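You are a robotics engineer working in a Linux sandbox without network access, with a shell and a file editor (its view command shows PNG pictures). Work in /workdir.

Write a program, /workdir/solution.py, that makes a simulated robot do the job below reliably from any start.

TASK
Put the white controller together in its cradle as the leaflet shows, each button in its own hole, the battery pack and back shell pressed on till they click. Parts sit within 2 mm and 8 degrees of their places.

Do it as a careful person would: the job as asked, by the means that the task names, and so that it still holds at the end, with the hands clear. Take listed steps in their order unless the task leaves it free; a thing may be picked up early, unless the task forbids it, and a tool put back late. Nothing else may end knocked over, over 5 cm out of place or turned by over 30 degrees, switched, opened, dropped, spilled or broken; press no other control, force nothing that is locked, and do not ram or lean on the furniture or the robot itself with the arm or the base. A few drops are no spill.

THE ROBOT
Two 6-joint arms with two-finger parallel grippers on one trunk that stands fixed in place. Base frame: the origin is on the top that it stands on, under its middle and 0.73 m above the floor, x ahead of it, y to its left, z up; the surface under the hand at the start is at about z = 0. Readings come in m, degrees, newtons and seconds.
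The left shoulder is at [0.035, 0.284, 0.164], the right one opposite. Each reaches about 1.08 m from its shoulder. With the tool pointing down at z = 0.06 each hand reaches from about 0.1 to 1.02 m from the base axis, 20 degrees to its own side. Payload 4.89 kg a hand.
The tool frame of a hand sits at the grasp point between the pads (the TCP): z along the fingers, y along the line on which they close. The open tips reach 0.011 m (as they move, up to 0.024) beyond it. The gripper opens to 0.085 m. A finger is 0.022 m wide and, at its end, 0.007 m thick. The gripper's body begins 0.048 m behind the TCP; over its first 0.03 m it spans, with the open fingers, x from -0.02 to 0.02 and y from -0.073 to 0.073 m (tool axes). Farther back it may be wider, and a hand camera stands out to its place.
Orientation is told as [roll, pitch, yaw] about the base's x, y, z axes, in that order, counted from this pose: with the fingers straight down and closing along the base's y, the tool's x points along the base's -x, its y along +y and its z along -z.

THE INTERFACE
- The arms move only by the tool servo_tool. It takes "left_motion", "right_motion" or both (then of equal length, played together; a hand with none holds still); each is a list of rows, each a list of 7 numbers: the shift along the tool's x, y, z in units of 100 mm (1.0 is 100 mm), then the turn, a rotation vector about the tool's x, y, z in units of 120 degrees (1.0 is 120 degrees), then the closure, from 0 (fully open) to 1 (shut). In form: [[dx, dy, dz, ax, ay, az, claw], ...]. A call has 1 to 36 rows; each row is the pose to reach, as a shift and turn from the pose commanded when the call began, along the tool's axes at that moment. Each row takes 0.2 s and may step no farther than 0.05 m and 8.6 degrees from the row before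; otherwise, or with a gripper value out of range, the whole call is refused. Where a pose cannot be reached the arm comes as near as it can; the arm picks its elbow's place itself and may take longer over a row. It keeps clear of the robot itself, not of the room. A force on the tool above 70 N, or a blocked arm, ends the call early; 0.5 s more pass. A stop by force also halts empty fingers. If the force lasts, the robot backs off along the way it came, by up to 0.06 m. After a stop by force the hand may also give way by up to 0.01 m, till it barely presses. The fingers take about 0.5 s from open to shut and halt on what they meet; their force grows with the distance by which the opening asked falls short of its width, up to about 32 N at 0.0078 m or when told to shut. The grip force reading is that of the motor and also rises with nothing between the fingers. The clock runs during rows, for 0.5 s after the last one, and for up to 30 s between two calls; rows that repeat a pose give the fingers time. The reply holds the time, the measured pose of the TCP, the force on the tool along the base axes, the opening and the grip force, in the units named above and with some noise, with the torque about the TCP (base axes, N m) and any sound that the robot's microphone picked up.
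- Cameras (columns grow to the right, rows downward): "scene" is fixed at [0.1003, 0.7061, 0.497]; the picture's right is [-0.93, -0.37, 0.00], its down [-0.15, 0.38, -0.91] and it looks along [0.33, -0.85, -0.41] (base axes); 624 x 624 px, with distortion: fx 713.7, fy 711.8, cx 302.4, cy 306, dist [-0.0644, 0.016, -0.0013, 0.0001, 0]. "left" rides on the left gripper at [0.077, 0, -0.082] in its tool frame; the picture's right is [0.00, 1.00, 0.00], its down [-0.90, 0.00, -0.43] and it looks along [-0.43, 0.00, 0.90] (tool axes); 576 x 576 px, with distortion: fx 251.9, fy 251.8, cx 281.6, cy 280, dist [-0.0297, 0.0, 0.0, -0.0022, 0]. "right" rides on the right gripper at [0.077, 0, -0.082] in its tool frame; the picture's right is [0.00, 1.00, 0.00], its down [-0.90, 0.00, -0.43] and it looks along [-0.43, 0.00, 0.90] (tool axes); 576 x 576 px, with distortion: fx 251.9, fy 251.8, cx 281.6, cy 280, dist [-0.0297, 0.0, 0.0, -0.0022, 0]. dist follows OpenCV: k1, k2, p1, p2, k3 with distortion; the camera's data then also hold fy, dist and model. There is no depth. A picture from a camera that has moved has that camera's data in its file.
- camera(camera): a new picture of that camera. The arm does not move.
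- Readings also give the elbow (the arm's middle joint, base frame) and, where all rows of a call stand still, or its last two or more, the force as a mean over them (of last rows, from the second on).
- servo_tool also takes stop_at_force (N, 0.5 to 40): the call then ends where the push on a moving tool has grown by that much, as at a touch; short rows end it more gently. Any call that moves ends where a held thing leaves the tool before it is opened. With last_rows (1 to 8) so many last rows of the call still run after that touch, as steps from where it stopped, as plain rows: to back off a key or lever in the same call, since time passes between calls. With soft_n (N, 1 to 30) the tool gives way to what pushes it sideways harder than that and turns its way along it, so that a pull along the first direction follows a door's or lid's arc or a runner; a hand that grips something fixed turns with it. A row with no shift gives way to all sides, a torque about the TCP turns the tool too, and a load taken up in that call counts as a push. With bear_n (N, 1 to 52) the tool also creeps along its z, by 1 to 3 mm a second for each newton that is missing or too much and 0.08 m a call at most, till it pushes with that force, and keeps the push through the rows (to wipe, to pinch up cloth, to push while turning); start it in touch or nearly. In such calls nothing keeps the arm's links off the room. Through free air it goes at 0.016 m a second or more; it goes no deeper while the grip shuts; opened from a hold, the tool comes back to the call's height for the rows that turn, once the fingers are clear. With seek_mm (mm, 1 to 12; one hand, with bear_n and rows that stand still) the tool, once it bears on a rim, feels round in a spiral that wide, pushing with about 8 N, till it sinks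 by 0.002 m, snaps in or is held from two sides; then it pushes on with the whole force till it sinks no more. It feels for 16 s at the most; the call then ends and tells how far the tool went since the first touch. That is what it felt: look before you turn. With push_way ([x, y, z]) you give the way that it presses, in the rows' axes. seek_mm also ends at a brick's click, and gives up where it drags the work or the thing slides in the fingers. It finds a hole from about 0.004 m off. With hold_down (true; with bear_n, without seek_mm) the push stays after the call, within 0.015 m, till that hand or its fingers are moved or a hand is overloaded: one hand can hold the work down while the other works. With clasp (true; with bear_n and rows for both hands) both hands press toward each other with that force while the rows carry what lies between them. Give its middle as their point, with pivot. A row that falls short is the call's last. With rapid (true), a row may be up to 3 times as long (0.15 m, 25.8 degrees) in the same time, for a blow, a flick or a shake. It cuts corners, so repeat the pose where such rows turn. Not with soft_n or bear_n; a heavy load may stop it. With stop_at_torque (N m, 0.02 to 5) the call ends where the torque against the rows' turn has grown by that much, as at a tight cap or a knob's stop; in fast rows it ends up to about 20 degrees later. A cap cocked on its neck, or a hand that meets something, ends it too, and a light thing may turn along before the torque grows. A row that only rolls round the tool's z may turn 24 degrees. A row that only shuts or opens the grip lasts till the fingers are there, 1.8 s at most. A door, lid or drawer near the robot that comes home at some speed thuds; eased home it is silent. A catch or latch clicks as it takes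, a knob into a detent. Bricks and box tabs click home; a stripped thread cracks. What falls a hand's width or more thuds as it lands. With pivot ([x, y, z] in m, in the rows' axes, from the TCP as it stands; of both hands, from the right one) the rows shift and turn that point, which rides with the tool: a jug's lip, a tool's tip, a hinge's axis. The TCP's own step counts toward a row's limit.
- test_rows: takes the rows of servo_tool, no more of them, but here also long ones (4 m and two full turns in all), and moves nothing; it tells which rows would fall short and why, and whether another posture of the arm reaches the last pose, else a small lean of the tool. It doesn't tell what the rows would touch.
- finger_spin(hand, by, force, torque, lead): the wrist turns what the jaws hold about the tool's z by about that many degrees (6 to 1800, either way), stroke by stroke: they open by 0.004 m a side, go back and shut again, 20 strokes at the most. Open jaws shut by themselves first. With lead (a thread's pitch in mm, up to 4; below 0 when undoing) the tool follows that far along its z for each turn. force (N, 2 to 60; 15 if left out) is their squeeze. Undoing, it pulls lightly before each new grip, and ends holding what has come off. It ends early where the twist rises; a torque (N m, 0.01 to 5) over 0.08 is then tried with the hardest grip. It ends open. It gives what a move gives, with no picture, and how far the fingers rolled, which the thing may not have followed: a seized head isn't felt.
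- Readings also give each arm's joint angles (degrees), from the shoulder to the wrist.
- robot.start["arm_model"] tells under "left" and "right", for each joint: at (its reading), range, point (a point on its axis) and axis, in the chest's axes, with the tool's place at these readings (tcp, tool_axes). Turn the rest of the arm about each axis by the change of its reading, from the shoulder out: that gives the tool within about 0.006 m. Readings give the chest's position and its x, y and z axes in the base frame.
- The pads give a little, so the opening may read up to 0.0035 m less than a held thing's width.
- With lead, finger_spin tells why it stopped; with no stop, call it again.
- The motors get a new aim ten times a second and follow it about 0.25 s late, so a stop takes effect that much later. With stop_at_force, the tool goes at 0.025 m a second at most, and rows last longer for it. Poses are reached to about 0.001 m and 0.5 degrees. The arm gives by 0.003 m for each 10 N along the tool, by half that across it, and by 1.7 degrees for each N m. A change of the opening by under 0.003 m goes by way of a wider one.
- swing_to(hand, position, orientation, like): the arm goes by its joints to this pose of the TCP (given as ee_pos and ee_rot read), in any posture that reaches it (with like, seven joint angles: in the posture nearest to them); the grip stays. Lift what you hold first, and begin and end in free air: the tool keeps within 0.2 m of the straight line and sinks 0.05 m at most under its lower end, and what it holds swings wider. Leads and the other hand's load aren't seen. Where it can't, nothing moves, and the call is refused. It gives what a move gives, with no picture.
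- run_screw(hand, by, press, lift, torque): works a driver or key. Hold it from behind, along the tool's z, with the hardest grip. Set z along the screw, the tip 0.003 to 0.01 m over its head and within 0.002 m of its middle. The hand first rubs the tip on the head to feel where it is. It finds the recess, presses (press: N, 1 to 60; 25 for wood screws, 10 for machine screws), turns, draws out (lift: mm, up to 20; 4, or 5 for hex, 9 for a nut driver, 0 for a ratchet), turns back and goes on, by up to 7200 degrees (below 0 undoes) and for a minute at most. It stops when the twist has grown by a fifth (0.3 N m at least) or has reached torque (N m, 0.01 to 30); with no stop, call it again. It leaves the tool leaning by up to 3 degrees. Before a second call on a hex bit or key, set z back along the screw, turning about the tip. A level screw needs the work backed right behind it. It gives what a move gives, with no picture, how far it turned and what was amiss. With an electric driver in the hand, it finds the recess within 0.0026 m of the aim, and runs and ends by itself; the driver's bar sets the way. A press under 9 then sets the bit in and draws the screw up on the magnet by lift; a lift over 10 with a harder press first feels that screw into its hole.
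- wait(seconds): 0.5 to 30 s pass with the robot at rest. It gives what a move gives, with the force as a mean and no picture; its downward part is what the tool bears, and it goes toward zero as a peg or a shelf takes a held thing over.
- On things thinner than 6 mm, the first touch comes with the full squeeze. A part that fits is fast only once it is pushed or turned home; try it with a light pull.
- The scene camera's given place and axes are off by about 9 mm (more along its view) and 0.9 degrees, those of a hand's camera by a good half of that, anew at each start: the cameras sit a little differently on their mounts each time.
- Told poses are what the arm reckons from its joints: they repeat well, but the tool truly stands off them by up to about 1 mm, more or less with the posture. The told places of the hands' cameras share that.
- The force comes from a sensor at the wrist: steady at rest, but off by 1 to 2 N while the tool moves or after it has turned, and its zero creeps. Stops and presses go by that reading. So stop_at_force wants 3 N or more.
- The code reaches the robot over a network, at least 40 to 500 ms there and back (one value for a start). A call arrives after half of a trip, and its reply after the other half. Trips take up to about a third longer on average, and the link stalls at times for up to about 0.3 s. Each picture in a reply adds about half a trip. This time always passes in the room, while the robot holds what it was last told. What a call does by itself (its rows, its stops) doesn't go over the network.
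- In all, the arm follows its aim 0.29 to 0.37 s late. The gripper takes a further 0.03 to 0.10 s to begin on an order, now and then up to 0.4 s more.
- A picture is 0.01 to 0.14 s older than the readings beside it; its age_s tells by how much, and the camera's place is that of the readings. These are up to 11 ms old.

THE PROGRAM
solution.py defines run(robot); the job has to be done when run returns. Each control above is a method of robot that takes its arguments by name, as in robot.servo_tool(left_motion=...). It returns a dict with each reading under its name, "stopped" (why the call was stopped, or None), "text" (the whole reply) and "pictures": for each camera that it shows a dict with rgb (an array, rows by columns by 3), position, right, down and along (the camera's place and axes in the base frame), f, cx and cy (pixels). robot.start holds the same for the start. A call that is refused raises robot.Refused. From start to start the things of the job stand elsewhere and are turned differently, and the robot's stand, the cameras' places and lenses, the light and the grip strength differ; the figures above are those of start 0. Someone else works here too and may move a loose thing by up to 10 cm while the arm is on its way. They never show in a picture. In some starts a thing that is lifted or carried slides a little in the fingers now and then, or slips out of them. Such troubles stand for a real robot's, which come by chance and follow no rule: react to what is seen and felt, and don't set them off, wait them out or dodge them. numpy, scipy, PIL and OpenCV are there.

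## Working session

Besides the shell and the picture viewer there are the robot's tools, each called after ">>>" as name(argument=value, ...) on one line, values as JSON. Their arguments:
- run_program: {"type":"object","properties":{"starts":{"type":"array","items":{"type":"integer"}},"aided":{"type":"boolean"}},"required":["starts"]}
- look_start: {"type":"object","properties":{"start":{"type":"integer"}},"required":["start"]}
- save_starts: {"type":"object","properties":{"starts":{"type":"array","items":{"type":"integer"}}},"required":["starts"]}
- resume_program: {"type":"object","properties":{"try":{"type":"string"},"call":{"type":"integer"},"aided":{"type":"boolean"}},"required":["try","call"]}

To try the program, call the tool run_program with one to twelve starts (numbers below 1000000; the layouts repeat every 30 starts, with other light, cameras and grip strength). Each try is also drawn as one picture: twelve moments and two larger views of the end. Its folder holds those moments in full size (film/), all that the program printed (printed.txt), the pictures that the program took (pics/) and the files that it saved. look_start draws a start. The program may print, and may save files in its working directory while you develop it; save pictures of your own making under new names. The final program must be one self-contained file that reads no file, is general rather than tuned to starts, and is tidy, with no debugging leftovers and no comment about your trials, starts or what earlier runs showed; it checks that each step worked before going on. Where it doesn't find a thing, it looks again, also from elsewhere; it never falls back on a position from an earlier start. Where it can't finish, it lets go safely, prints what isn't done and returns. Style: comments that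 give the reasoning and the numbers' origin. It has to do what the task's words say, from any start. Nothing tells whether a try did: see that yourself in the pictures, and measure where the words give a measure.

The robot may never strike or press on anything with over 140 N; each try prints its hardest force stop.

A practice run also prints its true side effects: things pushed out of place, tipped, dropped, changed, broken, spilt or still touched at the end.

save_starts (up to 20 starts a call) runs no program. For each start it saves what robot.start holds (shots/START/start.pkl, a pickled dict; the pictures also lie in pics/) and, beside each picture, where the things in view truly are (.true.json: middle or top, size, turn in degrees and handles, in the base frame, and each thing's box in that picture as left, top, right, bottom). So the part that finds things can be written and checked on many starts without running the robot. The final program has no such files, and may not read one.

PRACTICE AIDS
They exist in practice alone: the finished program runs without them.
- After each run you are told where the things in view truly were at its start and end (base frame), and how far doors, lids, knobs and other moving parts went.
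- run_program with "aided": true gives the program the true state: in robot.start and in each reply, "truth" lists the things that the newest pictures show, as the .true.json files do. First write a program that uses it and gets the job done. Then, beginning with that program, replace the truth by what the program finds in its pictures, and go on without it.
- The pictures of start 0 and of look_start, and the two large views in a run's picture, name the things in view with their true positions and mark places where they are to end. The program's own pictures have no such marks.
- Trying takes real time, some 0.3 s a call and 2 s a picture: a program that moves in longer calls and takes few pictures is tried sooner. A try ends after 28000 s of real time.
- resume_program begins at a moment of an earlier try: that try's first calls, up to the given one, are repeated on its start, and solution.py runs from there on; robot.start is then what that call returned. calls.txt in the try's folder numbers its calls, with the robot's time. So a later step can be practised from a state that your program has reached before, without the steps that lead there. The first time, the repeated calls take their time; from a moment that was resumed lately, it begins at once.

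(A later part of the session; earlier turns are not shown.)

View /workdir/v/a.png

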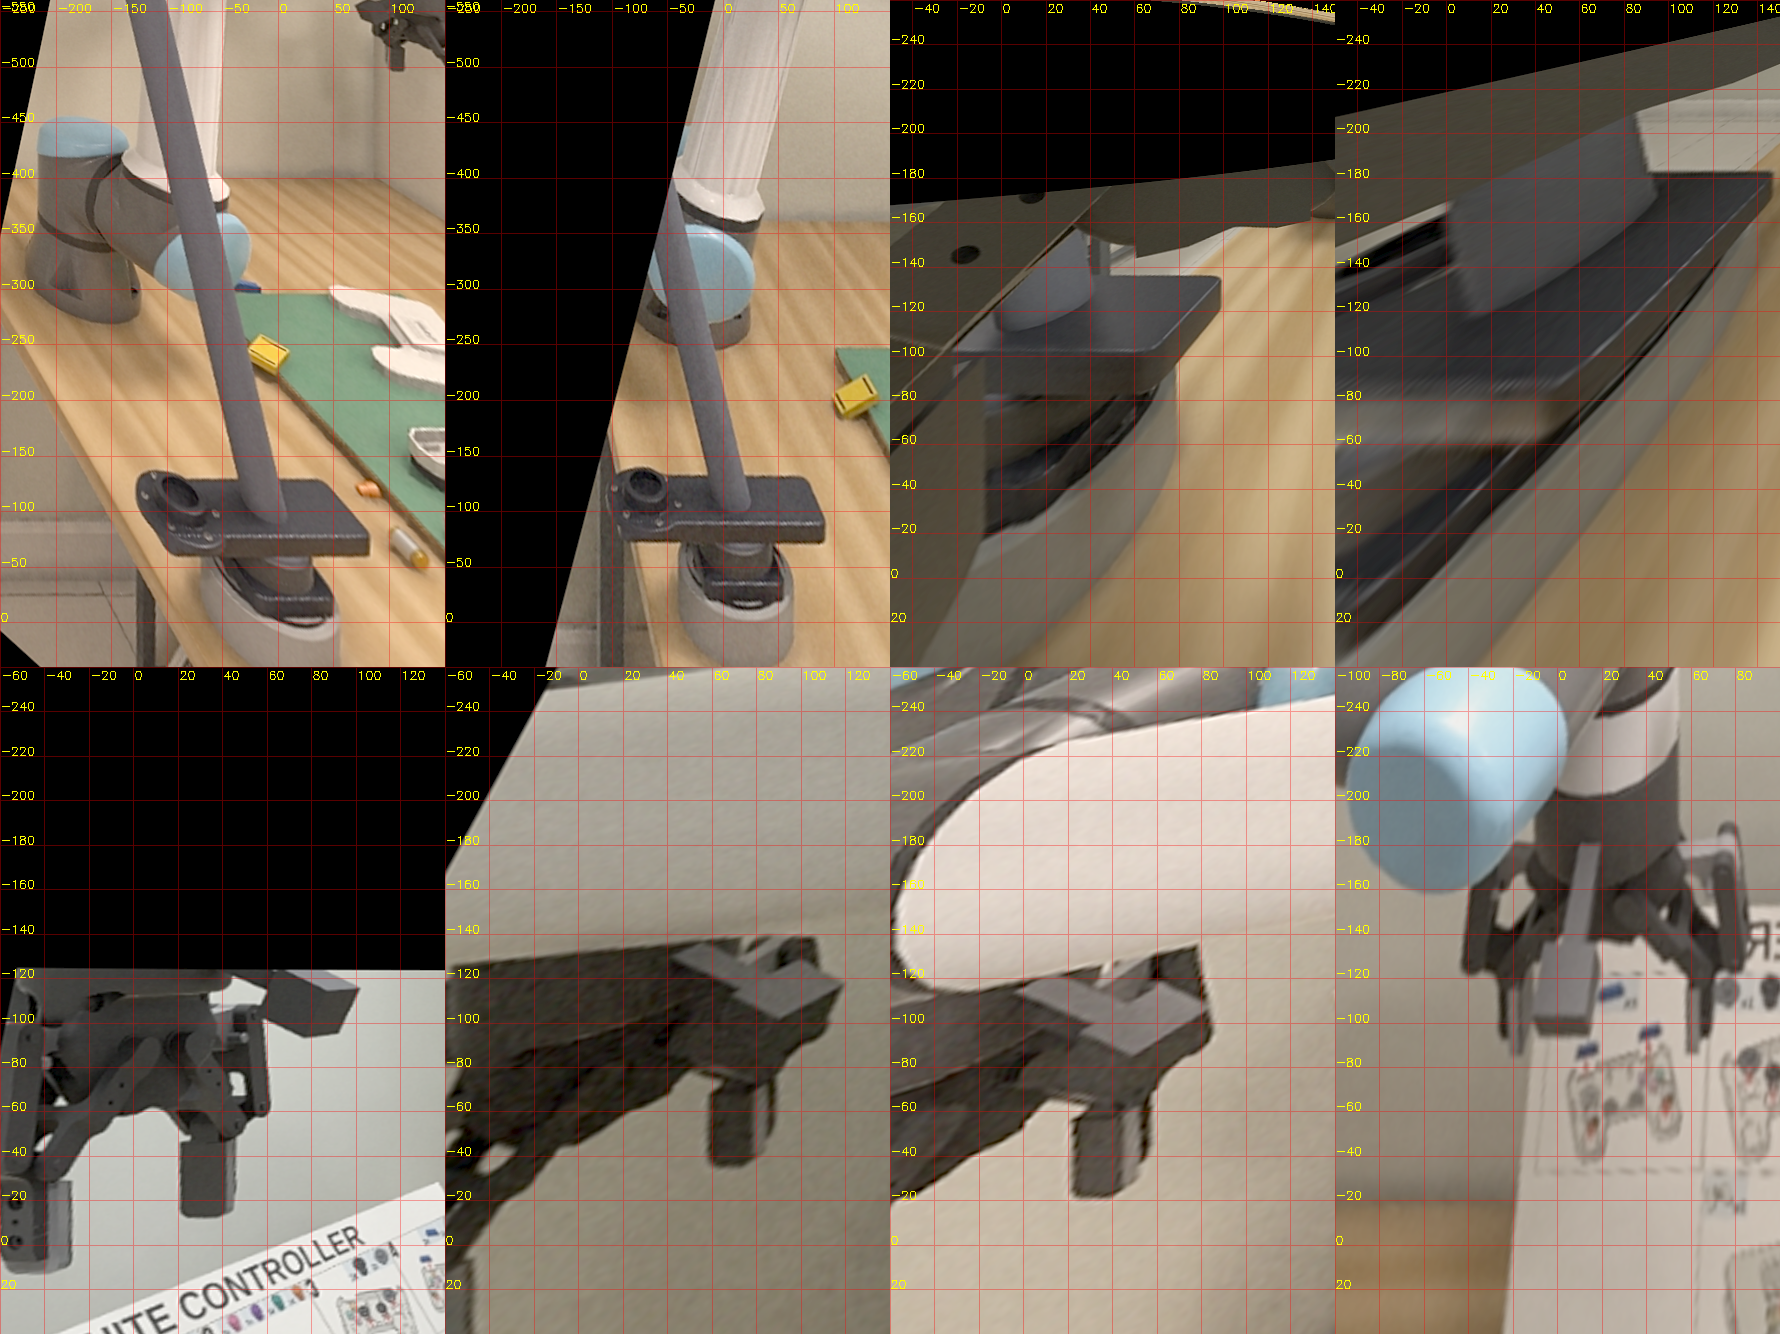

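View /workdir/v/b.png

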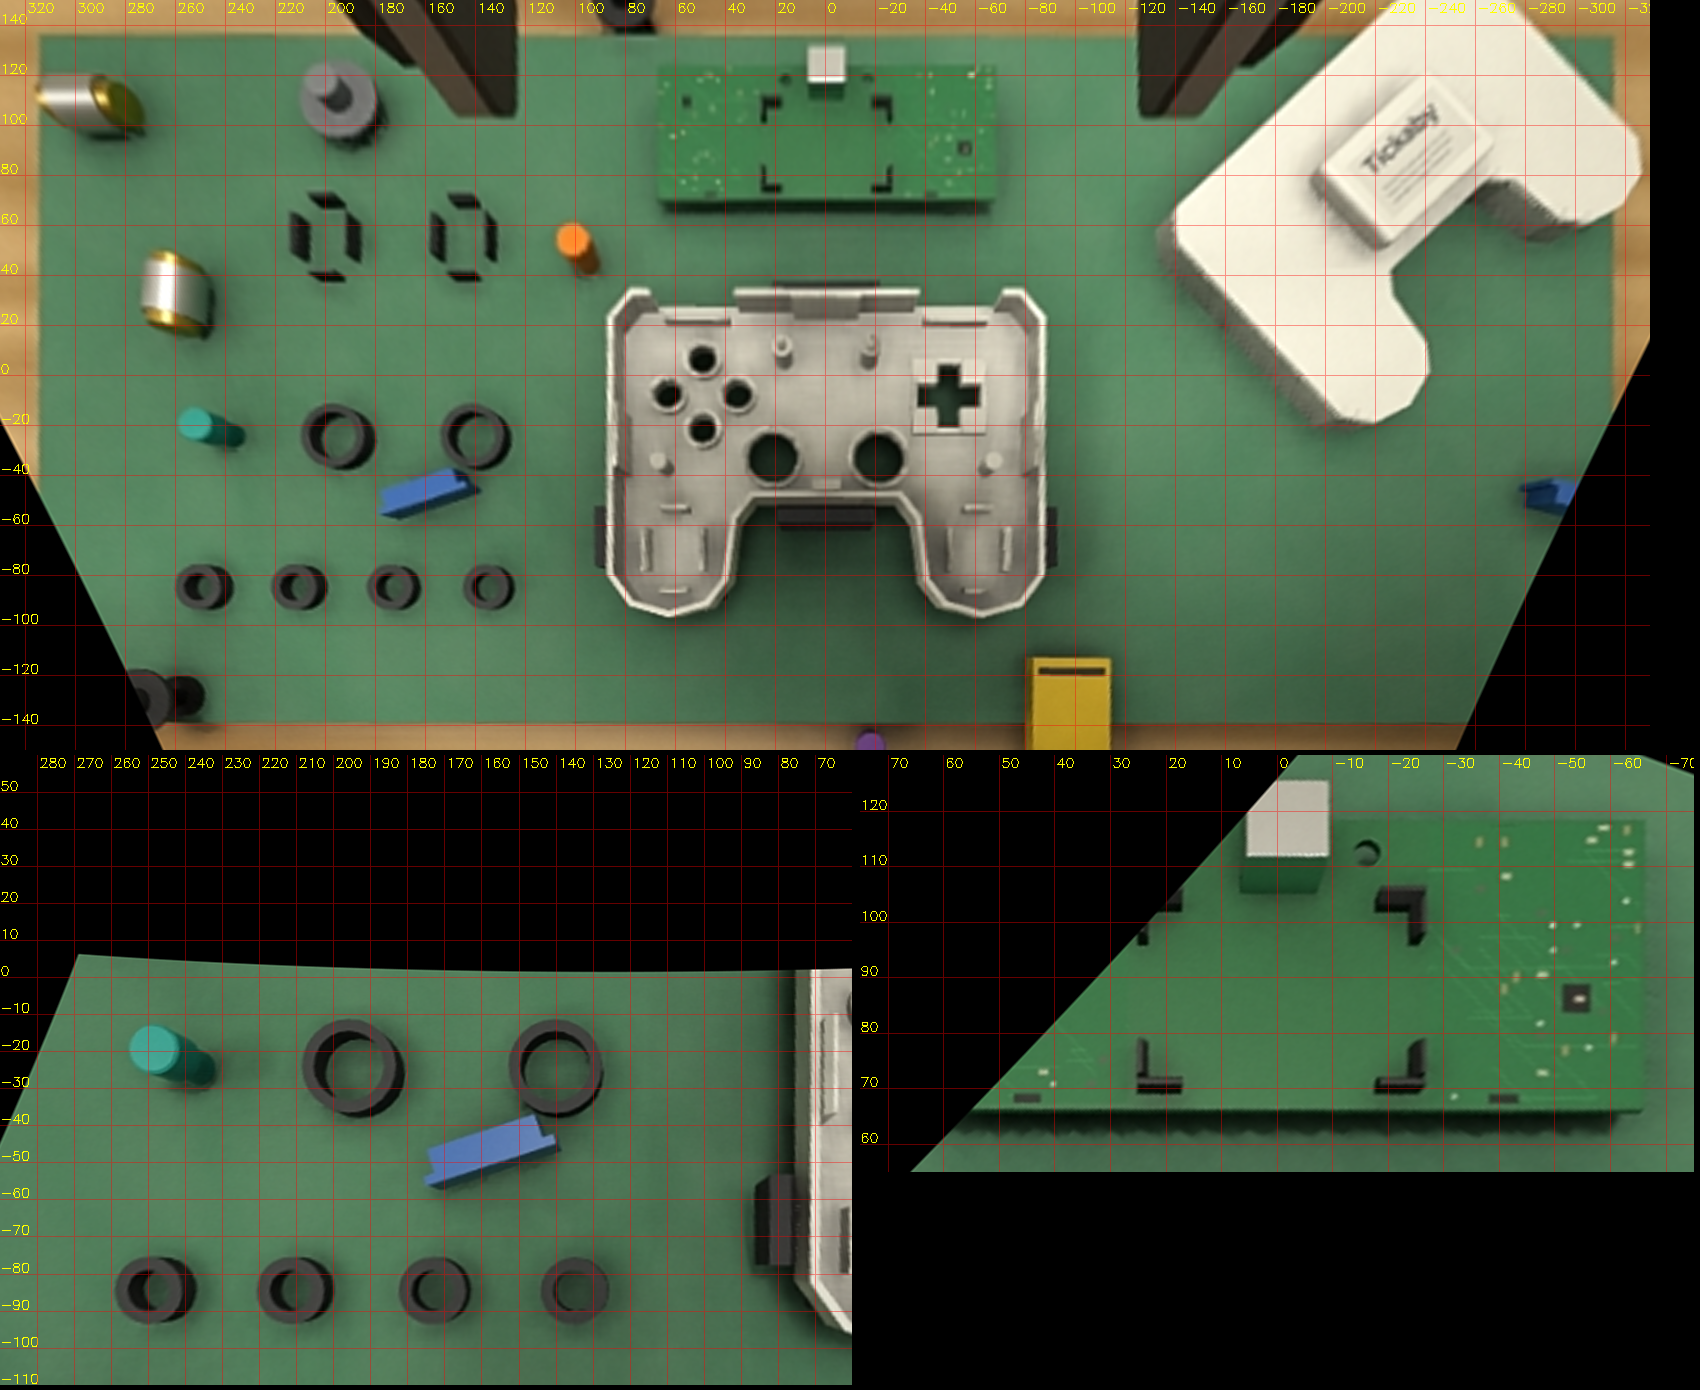

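```bash
cd /workdir; ls -la . dev runs runs/005_start9 | head -120; cat dev/base0.py; cat dev/geo.py
```

```text
.:
total 40
drwxr-xr-x  8 agent agent 4096 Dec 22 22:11 .
drwxr-xr-x 22 root  root  4096 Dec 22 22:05 ..
drwxr-xr-x  2 agent agent 4096 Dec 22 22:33 dev
drwxr-xr-x  2 agent agent 4096 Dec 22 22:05 pics
drwxr-xr-x  6 agent agent 4096 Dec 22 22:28 runs
drwxr-xr-x 22 agent agent 4096 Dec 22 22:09 shots
-rw-r--r--  1 agent agent 5265 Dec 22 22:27 solution.py
drwxr-xr-x  3 agent agent 4096 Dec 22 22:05 start0
drwxr-xr-x  2 agent agent 4096 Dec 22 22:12 v

dev:
total 44
drwxr-xr-x 2 agent agent 4096 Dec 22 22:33 .
drwxr-xr-x 8 agent agent 4096 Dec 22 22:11 ..
-rw-r--r-- 1 agent agent 4272 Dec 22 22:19 ba.py
-rw-r--r-- 1 agent agent 2872 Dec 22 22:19 base0.py
-rw-r--r-- 1 agent agent 2799 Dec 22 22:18 geo.py
-rw-r--r-- 1 agent agent 1701 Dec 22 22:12 leafs.py
-rw-r--r-- 1 agent agent 7211 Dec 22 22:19 poses9.pkl
-rw-r--r-- 1 agent agent 1444 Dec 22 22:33 prof.py
-rw-r--r-- 1 agent agent 1206 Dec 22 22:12 show.py

runs:
total 24
drwxr-xr-x 6 agent agent 4096 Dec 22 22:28 .
drwxr-xr-x 8 agent agent 4096 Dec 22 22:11 ..
drwxr-xr-x 4 agent agent 4096 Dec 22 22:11 002_start0
drwxr-xr-x 4 agent agent 4096 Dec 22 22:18 003_start9
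drwxr-xr-x 4 agent agent 4096 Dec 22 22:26 004_start9
drwxr-xr-x 4 agent agent 4096 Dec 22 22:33 005_start9

runs/005_start9:
total 44192
drwxr-xr-x 4 agent agent    4096 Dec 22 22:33 .
drwxr-xr-x 6 agent agent    4096 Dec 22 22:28 ..
-rw-r--r-- 1 agent agent 1002516 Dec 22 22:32 back_0.pkl
-rw-r--r-- 1 agent agent 1002516 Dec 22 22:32 back_1.pkl
-rw-r--r-- 1 agent agent 1002516 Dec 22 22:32 back_2.pkl
-rw-r--r-- 1 agent agent 1002516 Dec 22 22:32 back_3.pkl
-rw-r--r-- 1 agent agent 1002516 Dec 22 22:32 back_4.pkl
-rw-r--r-- 1 agent agent 1002516 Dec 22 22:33 back_5.pkl
-rw-r--r-- 1 agent agent 1002326 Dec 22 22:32 back_own.pkl
-rw-r--r-- 1 agent agent 1002203 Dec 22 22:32 back_pre.pkl
-rw-r--r-- 1 agent agent 1002499 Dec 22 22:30 batt_0.pkl
-rw-r--r-- 1 agent agent 1002499 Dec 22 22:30 batt_1.pkl
-rw-r--r-- 1 agent agent 1002499 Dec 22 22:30 batt_2.pkl
-rw-r--r-- 1 agent agent 1002499 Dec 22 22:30 batt_3.pkl
-rw-r--r-- 1 agent agent 1002499 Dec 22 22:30 batt_4.pkl
-rw-r--r-- 1 agent agent 1002499 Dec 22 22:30 batt_5.pkl
-rw-r--r-- 1 agent agent 1002303 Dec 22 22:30 batt_own.pkl
-rw-r--r-- 1 agent agent 1002473 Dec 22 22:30 batt_pre.pkl
-rw-r--r-- 1 agent agent    2763 Jan  1  1970 calls.txt
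drwxr-xr-x 2 agent agent    4096 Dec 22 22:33 film
-rw-r--r-- 1 agent agent 1041381 Jan  1  1970 film.png
-rw-r--r-- 1 agent agent 1002254 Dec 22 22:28 grip0.pkl
-rw-r--r-- 1 agent agent 1002254 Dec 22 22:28 grip1.pkl
-rw-r--r-- 1 agent agent 1002254 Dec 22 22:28 grip2.pkl
-rw-r--r-- 1 agent agent 1002254 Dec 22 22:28 grip3.pkl
-rw-r--r-- 1 agent agent 1002254 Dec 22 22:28 grip4.pkl
-rw-r--r-- 1 agent agent 1002254 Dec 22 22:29 grip5.pkl
-rw-r--r-- 1 agent agent 1002254 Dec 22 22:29 grip6.pkl
-rw-r--r-- 1 agent agent 1002262 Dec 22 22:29 key_0.pkl
-rw-r--r-- 1 agent agent 1002262 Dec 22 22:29 key_1.pkl
-rw-r--r-- 1 agent agent 1002262 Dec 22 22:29 key_2.pkl
-rw-r--r-- 1 agent agent 1002262 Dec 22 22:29 key_3.pkl
-rw-r--r-- 1 agent agent 1002262 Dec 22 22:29 key_4.pkl
-rw-r--r-- 1 agent agent 1002262 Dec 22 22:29 key_5.pkl
-rw-r--r-- 1 agent agent 1002262 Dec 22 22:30 key_6.pkl
-rw-r--r-- 1 agent agent 1002074 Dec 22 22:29 key_own.pkl
-rw-r--r-- 1 agent agent 1001946 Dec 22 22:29 key_pre.pkl
-rw-r--r-- 1 agent agent 1002262 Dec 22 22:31 pcb_0.pkl
-rw-r--r-- 1 agent agent 1002262 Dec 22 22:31 pcb_1.pkl
-rw-r--r-- 1 agent agent 1002262 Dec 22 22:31 pcb_2.pkl
-rw-r--r-- 1 agent agent 1002262 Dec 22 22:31 pcb_3.pkl
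-rw-r--r-- 1 agent agent 1002262 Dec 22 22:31 pcb_4.pkl
-rw-r--r-- 1 agent agent 1002262 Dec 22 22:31 pcb_5.pkl
-rw-r--r-- 1 agent agent 1002075 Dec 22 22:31 pcb_own.pkl
-rw-r--r-- 1 agent agent 1002194 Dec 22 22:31 pcb_pre.pkl
drwxr-xr-x 2 agent agent    4096 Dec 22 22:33 pics
-rw-r--r-- 1 agent agent 1002326 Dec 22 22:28 post0.pkl
-rw-r--r-- 1 agent agent 1002062 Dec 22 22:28 post1.pkl
-rw-r--r-- 1 agent agent 1002314 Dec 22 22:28 post2.pkl
-rw-r--r-- 1 agent agent 1002056 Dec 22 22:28 post3.pkl
-rw-r--r-- 1 agent agent   20330 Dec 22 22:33 printed.txt
-rw-r--r-- 1 agent agent    5265 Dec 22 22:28 solution.py
import numpy as np, cv2, pickle, time, os, sys
from scipy.spatial.transform import Rotation as Rot
R0 = np.diag([-1., 1., -1.])
def rpy(r, p, y):
    return Rot.from_euler('xyz', [r, p, y], degrees=True).as_matrix() @ R0
class Arm:
    def __init__(s, robot, side):
        s.robot, s.side, s.claw = robot, side, 0.0
        s.read(robot.start); s.sync()
    def read(s, r):
        s.r = r
        s.p = np.array(r[s.side + '_ee_pos']); s.R = rpy(*r[s.side + '_ee_rot'])
        s.F = np.array(r[s.side + '_contact_force']); s.gap = r[s.side + '_finger_gap']
    def sync(s):
        s.cp, s.cR = s.p.copy(), s.R.copy()
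    def rows(s, poses, claw):
        return [[*map(float, s.cR.T @ (p - s.cp) * 10), *map(float, Rot.from_matrix(s.cR.T @ R).as_rotvec(degrees=True) / 120), float(claw)] for p, R in poses]
    def move(s, p=None, R=None, claw=None, step=0.04, hold=0, **kw):
        p = s.cp if p is None else np.array(p, float); R = s.cR if R is None else R
        if claw is not None: s.claw = claw
        rv = Rot.from_matrix(R @ s.cR.T).as_rotvec()
        n = max(1, int(np.ceil(max(np.linalg.norm(p - s.cp) / step, np.degrees(np.linalg.norm(rv)) / 8))))
        poses = [(s.cp + (p - s.cp) * k / n, Rot.from_rotvec(rv * k / n).as_matrix() @ s.cR) for k in range(1, n + 1)]
        poses += [poses[-1]] * hold
        for i in range(0, len(poses), 36):
            ch = poses[i:i + 36]
            t = time.time()
            r = s.robot.servo_tool(**{s.side + '_motion': s.rows(ch, s.claw)}, **kw)
            s.read(r); s.cp, s.cR = ch[-1]
            print(s.side, 't=%.1f' % r['time_s'], 'real %.1f' % (time.time() - t), 'p', s.p, 'err', np.round((s.p - s.cp) * 1000, 2), np.round(Rot.from_matrix(s.R @ s.cR.T).as_rotvec(degrees=True), 2), 'F', s.F, 'gap', s.gap, 'stop', r['stopped'], list(r['pictures']), r[s.side + '_joint angles'])
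            if r['stopped'] or np.linalg.norm(s.p - s.cp) > 0.003:
                print('!!', [l for l in r['text'].split('\n') if not l.startswith(('left_', 'right_', 'chest'))]); s.sync(); break
        return r
    def look(s, name):
        t = time.time()
        r = s.robot.camera(camera=s.side)
        pickle.dump(r, open(name + '.pkl', 'wb'))
        print('pic', name, 'real %.1f' % (time.time() - t))
        return r
CAM = np.array([0.077, 0, -0.082])

def snap(A, name, **kw):
    r = A.robot.camera(camera=A.side)
    r['ee'] = (A.p, A.R, A.gap); r['cmd'] = (A.cp, A.cR); r['last'] = {k: v for k, v in A.r.items() if k != 'pictures'}; r.update(kw)
    pickle.dump(r, open(name + '.pkl', 'wb'))
    return r
def aim(target, dist, yaw, lean, off=15):
    R = rpy(0, -lean, yaw)
    d = R @ np.array([-np.sin(np.radians(off)), 0, np.cos(np.radians(off))])
    return np.array(target) - d * dist - R @ CAM, R
def RX(a): return Rot.from_euler('x', a, degrees=True).as_matrix()
def quiet(): print('\n' * 3000)
import pickle, numpy as np, cv2, sys, glob
from scipy.spatial.transform import Rotation as Rot
from scipy.optimize import least_squares
from scipy import ndimage as ndi
sys.path.insert(0,'/workdir/dev')
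from show import sheet
np.set_printoptions(suppress=True,linewidth=200,precision=3)
a=np.radians(25.5)
MR=np.array([[0,1,0],[-np.cos(a),0,-np.sin(a)],[-np.sin(a),0,np.cos(a)]]).T
MP=np.array([77.,0,-82.])
class V:
    def __init__(s,f):
        r=pickle.load(open(f,'rb')); s.side=list(r['pictures'])[0]; s.p=p=r['pictures'][s.side]; s.rgb=p['rgb']; s.name=f.split('/')[-1]; s.r=r
        s.tR=np.array([p['right'],p['down'],p['along']]).T; s.tR=Rot.from_matrix(s.tR).as_matrix(); s.tP=p['position']*1000
        s.eP,s.eR=r['ee'][0]*1000,r['ee'][1]
        s.R,s.P=s.tR,s.tP
        s.g=cv2.cvtColor(s.rgb.astype(np.float32),cv2.COLOR_RGB2GRAY)
    def mount(s,m,mode='ee'):
        dR=Rot.from_rotvec(m[3:6],degrees=True).as_matrix()
        s.R=s.tR@dR
        Rt=s.tR@MR.T
        s.P=(s.eP+Rt@(MP+m[:3])) if mode=='ee' else s.tP+Rt@m[:3]
    def proj(s,X):
        p=s.p; c=(X-s.P)@s.R
        x,y=c[...,0]/c[...,2],c[...,1]/c[...,2]; k1,k2,p1,p2,k3=p['dist']; r=x*x+y*y; d=1+k1*r+k2*r*r
        return np.stack([p['f']*(x*d+2*p1*x*y+p2*(r+2*x*x))+p['cx'],p['fy']*(y*d+p1*(r+2*y*y)+2*p2*x*y)+p['cy']],-1)
    def ortho(s,x0,x1,y0,y1,z,res=0.125,grid=10,O=(0,0)):
        xs=np.arange(x1,x0,-res); ys=np.arange(y1,y0,-res)
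        Y,X=np.meshgrid(ys,xs); m=s.proj(np.stack([X+O[0],Y+O[1],np.full_like(X,z)],-1)).astype(np.float32)
        im=cv2.remap(s.rgb,m[...,0],m[...,1],cv2.INTER_CUBIC)
        if grid:
            o=im.copy()
            for x in np.arange(np.ceil(x0/grid)*grid,x1,grid):
                r=int(round((x1-x)/res)); cv2.line(o,(0,r),(9999,r),(255,0,0),1); cv2.putText(o,'%g'%x,(0,r-2),0,.45,(255,255,0),1); cv2.putText(im,'%g'%x,(0,r-2),0,.45,(255,255,0),1)
            for y in np.arange(np.ceil(y0/grid)*grid,y1,grid):
                c=int(round((y1-y)/res)); cv2.line(o,(c,0),(c,9999),(255,0,0),1); cv2.putText(o,'%g'%y,(c+2,12),0,.45,(255,255,0),1); cv2.putText(im,'%g'%y,(c+2,12),0,.45,(255,255,0),1)
            im=cv2.addWeighted(im,.6,o,.4,0)
        return im
def edges(v,X,T,sign,rng):
    u=v.proj(X); t=v.proj(X+T*0.05)-u; t/=np.linalg.norm(t,axis=1)[:,None]; n=np.stack([t[:,1],-t[:,0]],1)
    k=np.arange(-rng-1,rng+1.01,.25); q=u[:,None]+n[:,None]*k[None,:,None]
    pr=ndi.map_coordinates(v.g,[q[...,1],q[...,0]],order=3,mode='nearest')
    d=(pr[:,4:]-pr[:,:-4]); d=np.where(sign[:,None]==0,abs(d),d*sign[:,None]); kk=k[2:-2]
    i=d[:,1:-1].argmax(1)+1; r=np.arange(len(i)); a,b,c=d[r,i-1],d[r,i],d[r,i+1]
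    off=kk[i]+.25*(a-c)/(2*(a-2*b+c)-1e-9)
    ok=(b>=a)&(b>=c)&(b>12)&(u>6).all(1)&(u[:,0]<570)&(u[:,1]<330)
    return u+n*off[:,None],n,ok,b
```

```bash
cd /workdir; cat dev/ba.py; cat dev/prof.py; cat dev/show.py; cat solution.py
```

```text
from geo import *
from scipy.sparse import lil_matrix
O=np.array([330,-115,0.])
views=[V(f) for f in sorted(glob.glob('/workdir/runs/003_start9/[lr]*.pkl'))]
P0=dict(zr=47.,w=2.,x0=45,y0=70,x1=36,y1=78,x2=-55,y2=78,x3=-67,y3=70,x4=-71,y4=56,x5=-67,y5=42,x6=-58,y6=36,x7=-35,y7=32,x8=-28,y8=26,
 bx=12,by=46,bs=13,br=4.9,bz=36,sx=-11,sy=20,sr=9.3,sz=35,cx=12,cy=-46,ca=12,cw=4.3,cz=36,ox=0,oy=0,oyaw=0)
keys=list(P0)
def seg(a,b,n,m=1.2):
    a,b=np.array(a,float),np.array(b,float); L=np.linalg.norm(b-a); t=(b-a)/L
    return a+np.linspace(m,L-m,n)[:,None]*t,np.tile(t,(n,1))
def model(x):
    p=dict(zip(keys,x)); out=[]
    H=[(p['x%d'%i],p['y%d'%i],p['zr']) for i in range(9)]
    poly=H+[(a,-b,c) for a,b,c in H[::-1]]
    ns=[5,20,5,5,5,5,8,4,14,4,8,5,5,5,5,20,5]
    for i in range(17):
        X,T=seg(poly[i],poly[i+1],ns[i]); out.append((X,T,1))
        if ns[i]<20:
            X,T=seg(poly[i],poly[i+1],ns[i],2.); out.append((X+np.cross([0,0,1],T)*p['w'],T,-1))
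    out.append((*seg((p['x0'],-32,p['zr']),(p['x0'],-17,p['zr']),5),1)); out.append((*seg((p['x0'],17,p['zr']),(p['x0'],32,p['zr']),5),1))
    def circ(x,y,z,r,n):
        a=np.arange(n)*2*np.pi/n; out.append((np.stack([x+r*np.cos(a),y+r*np.sin(a),z+0*a],1),np.stack([-np.sin(a),np.cos(a),0*a],1),-1))
    for dx,dy in [(1,0),(0,1),(-1,0),(0,-1)]: circ(p['bx']+dx*p['bs'],p['by']+dy*p['bs'],p['bz'],p['br'],14)
    for s in (1,-1): circ(p['sx'],s*p['sy'],p['sz'],p['sr'],22)
    a,w=p['ca'],p['cw']; c=[(a,-w),(a,w),(w,w),(w,a),(-w,a),(-w,w),(-a,w),(-a,-w),(-w,-w),(-w,-a),(w,-a),(w,-w),(a,-w)]
    for i in range(12): out.append((*seg((p['cx']+c[i][0],p['cy']+c[i][1],p['cz']),(p['cx']+c[i+1][0],p['cy']+c[i+1][1],p['cz']),3,1.5),-1))
    R=Rot.from_euler('z',p['oyaw'],degrees=True).as_matrix()
    return np.vstack([o[0] for o in out])@R.T+O+[0,p['oy'],0],np.vstack([o[1] for o in out])@R.T,np.concatenate([np.full(len(o[0]),o[2]) for o in out])
x=np.array([P0[k] for k in keys],float)
def setpose(v,d): v.R=v.tR@Rot.from_rotvec(d[3:],degrees=True).as_matrix(); v.P=v.tP+d[:3]
def pnp(v,X,T,S,rs):
    for rng in rs:
        setpose(v,v.d); q,n,ok,b=edges(v,X,T,S,rng); v.m=(q[ok],n[ok],ok)
        def f(d): setpose(v,d); return np.r_[((v.proj(X[ok])-q[ok])*n[ok]).sum(1),d[:3]*.02,d[3:]*.1]
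        r=least_squares(f,v.d,loss='cauchy',f_scale=max(.2,rng/6)); v.d=r.x; v.res=r.fun
X,T,S=model(x)
for v in views: v.d=np.zeros(6); pnp(v,X,T,S,[12,10,6,4,3,2])
mode=sys.argv[1]
N=len(x); y=np.r_[x,np.zeros(12+6*len(views))]
def pose(v,i,y):
    m=y[N:N+6] if v.side=='left' else y[N+6:N+12]; d=y[N+12+6*i:N+18+6*i]
    v.mount(m,mode); v.P=v.P+d[:3]; v.R=Rot.from_rotvec(d[3:],degrees=True).as_matrix()@v.R; return d
for it in range(4):
    sp=[]
    def f(y):
        X,T,S=model(y[:N]); o=[]
        for i,v in enumerate(views):
            d=pose(v,i,y); q,n,ok=v.m; r=((v.proj(X[ok])-q)*n).sum(1)
            o.append(np.r_[np.sign(r)*np.sqrt(np.log1p((r/.2)**2)),d[:3]/.5,d[3:]/.05])
        f.n=[len(a) for a in o]; return np.concatenate(o)
    for g in range(5):
        r0=f(y); J=np.zeros((len(r0),len(y))); e=np.r_[0,np.cumsum(f.n)]
        for k in range(N+12): z=y.copy(); z[k]+=1e-4; J[:,k]=(f(z)-r0)/1e-4
        for k in range(6):
            z=y.copy(); z[N+12+k::6]+=1e-4; c=(f(z)-r0)/1e-4
            for i in range(len(views)): J[e[i]:e[i+1],N+12+6*i+k]=c[e[i]:e[i+1]]
        if it==0 and g==0:
            for sd,o in (('left',N),('right',N+6)):
                y[o:o+6]=np.median([np.r_[(v.tR@MR.T).T@v.d[:3],v.d[3:]] for v in views if v.side==sd],0)
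            for i,v in enumerate(views):
                pose(v,i,y); P,R=v.P,v.R; setpose(v,v.d); y[N+12+6*i:N+18+6*i]=np.r_[v.P-P,Rot.from_matrix(v.R@R.T).as_rotvec(degrees=True)]
            continue
        y=y-.7*np.linalg.solve(J.T@J+1e-3*np.eye(len(y)),J.T@r0)
    X,T,S=model(y[:N])
    for i,v in enumerate(views):
        pose(v,i,y); q,n,ok,b=edges(v,X,T,S,1.5); v.m=(q[ok],n[ok],ok); v.res=((v.proj(X[ok])-q[ok])*n[ok]).sum(1)
print({k:round(float(a),2) for k,a in zip(keys,y)}); print(y[N:N+12])
for i,v in enumerate(views): print(v.name,y[N+12+6*i:N+18+6*i],len(v.res),np.median(abs(v.res)).round(3), v.tP-v.eP-v.tR@MR.T@MP)
pickle.dump({v.name:(v.P,v.R) for v in views},open('/workdir/dev/poses9.pkl','wb'))
from geo import *
M={'left':np.array([0.483,2.675,-6.031,0.456,-0.106,-0.232]),'right':np.array([0.842,0.411,3.587,-0.079,-0.175,-0.232])}
def load(f):
    v=V(f); v.mount(M[v.side]); return v
def plane(v,O,ex,ez,x0,x1,z0,z1,res,grid,gam=1):
    X,Z=np.meshgrid(np.arange(x0,x1,res),np.arange(z0,z1,res)); m=v.proj(O+X[...,None]*ex+Z[...,None]*ez).astype(np.float32)
    im=cv2.remap(v.rgb,m[...,0],m[...,1],cv2.INTER_CUBIC); im=(255*(im/255.)**gam).astype(np.uint8); o=im.copy()
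    for x in np.arange(np.ceil(x0/grid)*grid,x1,grid):
        c=int(round((x-x0)/res)); cv2.line(o,(c,0),(c,9999),(255,0,0),1); [cv2.putText(q,'%g'%x,(c+1,12),0,.4,(255,255,0),1) for q in (o,im)]
    for z in np.arange(np.ceil(z0/grid)*grid,z1,grid):
        r=int(round((z-z0)/res)); cv2.line(o,(0,r),(9999,r),(255,0,0),1); [cv2.putText(q,'%g'%z,(0,r-1),0,.4,(255,255,0),1) for q in (o,im)]
    return cv2.addWeighted(im,.65,o,.35,0)
def held(f,ax,*a,off=0,**k):
    v=load(f); p,R,g=v.r['other']; return plane(v,p*1000+R[:,1-ax]*off,R[:,ax],R[:,2],*a,**k)
if __name__=='__main__':
    d='../runs/005_start9/'
    sheet([held(d+'grip0.pkl',0,-80,130,-160,30,.35,10,gam=.6),held(d+'grip2.pkl',1,-105,105,-160,30,.35,10,gam=.6),held(d+'grip1.pkl',1,-105,105,-160,30,.35,10,gam=.6,off=80),held(d+'grip4.pkl',1,-105,105,-160,30,.35,10,gam=.6),held(d+'grip5.pkl',1,-105,105,-160,30,.35,10,gam=.6),held(d+'grip6.pkl',1,-105,105,-160,30,.35,10,gam=.6)],3,'../v/b.png')
import sys, pickle, numpy as np, cv2
from PIL import Image
def load(f):
    if f.endswith('.pkl'):
        return list(pickle.load(open(f,'rb'))['pictures'].values())[0]['rgb']
    return np.array(Image.open(f).convert('RGB'))
def sheet(ims, cols, out):
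    h=max(i.shape[0] for i in ims); w=max(i.shape[1] for i in ims)
    rows=-(-len(ims)//cols)
    S=np.zeros((rows*h,cols*w,3),np.uint8)
    for k,i in enumerate(ims):
        if i.ndim==2: i=np.dstack([i]*3)
        S[k//cols*h:k//cols*h+i.shape[0],k%cols*w:k%cols*w+i.shape[1]]=i
    Image.fromarray(S).save(out)
if __name__=='__main__':
    import argparse
    a=argparse.ArgumentParser(); a.add_argument('out'); a.add_argument('files',nargs='+'); a.add_argument('-c',type=int,default=2); a.add_argument('-s',type=float,default=1); a.add_argument('-r',action='store_true'); a.add_argument('-b',type=int,nargs=4)
    a=a.parse_args(); ims=[]
    for f in a.files:
        i=load(f)
        if a.b: i=i[a.b[1]:a.b[3],a.b[0]:a.b[2]]
        if a.r: i=i[::-1,::-1]
        i=cv2.resize(i,None,fx=a.s,fy=a.s,interpolation=cv2.INTER_CUBIC)
        cv2.putText(i,f.split('/')[-1],(3,14),0,0.5,(255,255,0),1)
        ims.append(i)
    sheet(ims,a.c,a.out)
import numpy as np, cv2, pickle, time, os, sys
from scipy.spatial.transform import Rotation as Rot
R0 = np.diag([-1., 1., -1.])
def rpy(r, p, y):
    return Rot.from_euler('xyz', [r, p, y], degrees=True).as_matrix() @ R0
class Arm:
    def __init__(s, robot, side):
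        s.robot, s.side, s.claw = robot, side, 0.0
        s.read(robot.start); s.sync()
    def read(s, r):
        s.r = r
        s.p = np.array(r[s.side + '_ee_pos']); s.R = rpy(*r[s.side + '_ee_rot'])
        s.F = np.array(r[s.side + '_contact_force']); s.gap = r[s.side + '_finger_gap']
    def sync(s):
        s.cp, s.cR = s.p.copy(), s.R.copy()
    def rows(s, poses, claw):
        return [[*map(float, s.cR.T @ (p - s.cp) * 10), *map(float, Rot.from_matrix(s.cR.T @ R).as_rotvec(degrees=True) / 120), float(claw)] for p, R in poses]
    def move(s, p=None, R=None, claw=None, step=0.04, hold=0, **kw):
        p = s.cp if p is None else np.array(p, float); R = s.cR if R is None else R
        if claw is not None: s.claw = claw
        rv = Rot.from_matrix(R @ s.cR.T).as_rotvec()
        n = max(1, int(np.ceil(max(np.linalg.norm(p - s.cp) / step, np.degrees(np.linalg.norm(rv)) / 8))))
        poses = [(s.cp + (p - s.cp) * k / n, Rot.from_rotvec(rv * k / n).as_matrix() @ s.cR) for k in range(1, n + 1)]
        poses += [poses[-1]] * hold
        for i in range(0, len(poses), 36):
            ch = poses[i:i + 36]
            t = time.time()
            r = s.robot.servo_tool(**{s.side + '_motion': s.rows(ch, s.claw)}, **kw)
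            s.read(r); s.cp, s.cR = ch[-1]
            print(s.side, 't=%.1f' % r['time_s'], 'real %.1f' % (time.time() - t), 'p', s.p, 'err', np.round((s.p - s.cp) * 1000, 2), np.round(Rot.from_matrix(s.R @ s.cR.T).as_rotvec(degrees=True), 2), 'F', s.F, 'gap', s.gap, 'stop', r['stopped'], list(r['pictures']), r[s.side + '_joint angles'])
            if r['stopped'] or np.linalg.norm(s.p - s.cp) > 0.003:
                print('!!', [l for l in r['text'].split('\n') if not l.startswith(('left_', 'right_', 'chest'))]); s.sync(); break
        return r
    def look(s, name):
        t = time.time()
        r = s.robot.camera(camera=s.side)
        pickle.dump(r, open(name + '.pkl', 'wb'))
        print('pic', name, 'real %.1f' % (time.time() - t))
        return r
CAM = np.array([0.077, 0, -0.082])

def snap(A, name, **kw):
    r = A.robot.camera(camera=A.side)
    r['ee'] = (A.p, A.R, A.gap); r['cmd'] = (A.cp, A.cR); r['last'] = {k: v for k, v in A.r.items() if k != 'pictures'}; r.update(kw)
    pickle.dump(r, open(name + '.pkl', 'wb'))
    return r
def aim(target, dist, yaw, lean, off=15):
    R = rpy(0, -lean, yaw)
    d = R @ np.array([-np.sin(np.radians(off)), 0, np.cos(np.radians(off))])
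    return np.array(target) - d * dist - R @ CAM, R
def RX(a): return Rot.from_euler('x', a, degrees=True).as_matrix()
def quiet(): print('\n' * 3000)
def run(robot):
    L, R = Arm(robot, 'left'), Arm(robot, 'right')
    R.move([0.35, -0.4, 0.35], rpy(0,0,0))
    L.move([0.42, 0.42, 0.35], rpy(0,0,0))
    for i, (p, yaw) in enumerate([([0.2,-0.1,0.2],150), ([0.14,-0.08,0.14],120), ([0.2,0.0,0.12],180), ([0.17,0.05,0.2],200)]):
        if i == 0: R.move([0.3, -0.2, 0.25], rpy(0,0,90))
        R.move(p, rpy(0,0,yaw)); snap(R, 'post%d' % i)
    R.move([0.3, -0.2, 0.25], rpy(0,0,90)); R.move([0.36, -0.25, 0.25], rpy(0,0,0))
    P = np.array([0.36, 0.0, 0.22])
    Ro = RX(60) @ rpy(0, 0, -90)
    R.move([0.36, -0.2, 0.2], Ro)
    for i, (yaw, c) in enumerate([(0, 1), (-90, 1), (90, 1), (90, .8), (90, .6), (90, .3), (90, 0)]):
        L.move([0.36, -0.06, 0.22], rpy(0, 0, yaw - 1), claw=c, hold=3); snap(R, 'grip%d' % i, other=(L.p, L.R, L.gap))
    def show(name, depth, dist, views):
        L.move([L.cp[0], L.cp[1], 0.12]); snap(L, name + '_own')
        for i, (roll, yaw) in enumerate(views):
            Rh = RX(roll) @ rpy(0, 0, yaw)
            L.move(P - Rh[:, 2] * depth, Rh)
            if i == 0:
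                R.move([0.36, -0.25, 0.25], Ro)
                R.move(P - Ro @ np.array([-0.17, 0, 0.985]) * dist - Ro @ CAM, Ro, hold=1)
            snap(R, '%s_%d' % (name, i), other=(L.p, L.R, L.gap))
        R.move([0.36, -0.25, 0.25], Ro); R.move([0.4, -0.55, 0.35], rpy(0,0,-90))
    def item(name, x, y, tip, yaw, opening, depth, dist, views):
        Rg = rpy(0, 0, yaw)
        L.move([x, y, 0.12], Rg, claw=1 - opening / 85); L.move([x, y, tip + 0.0235], step=0.02); snap(L, name + '_pre')
        L.move(claw=1); print('GRIP', name, L.gap, L.r['left_gripper_force'])
        show(name, depth, dist, views)
        L.move([x, y, 0.12], Rg); L.move([x, y, tip + 0.0238], step=0.02); L.move(claw=1 - opening / 85); L.move([x, y, 0.12])
    R.move([0.4, -0.55, 0.35], rpy(0,0,-90))
    item('key', 0.307, 0.042, 0.021, -72, 20, 0.024, 0.06, [(-30, 90), (-30, 45), (-30, 0), (-65, 0), (-65, -90), (-30, -90), (-30, -160)])
    item('batt', 0.219, -0.211, 0.019, 0, 45, 0.024, 0.07, [(-30, 90), (-30, 0), (-65, 0), (-65, -90), (-30, -90), (-30, -160)])
    item('pcb', 0.468, -0.115, 0.028, 0, 30, 0.024, 0.10, [(-30, 80), (-30, 0), (-65, 0), (-65, -90), (-30, -90), (0, -90)])
    item('back', 0.433, -0.328, 0.031, -47, 55, 0.028, 0.14, [(-30, 80), (-30, 0), (-65, 0), (-68, 80), (-68, -90), (-68, -160)])
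    quiet()
```

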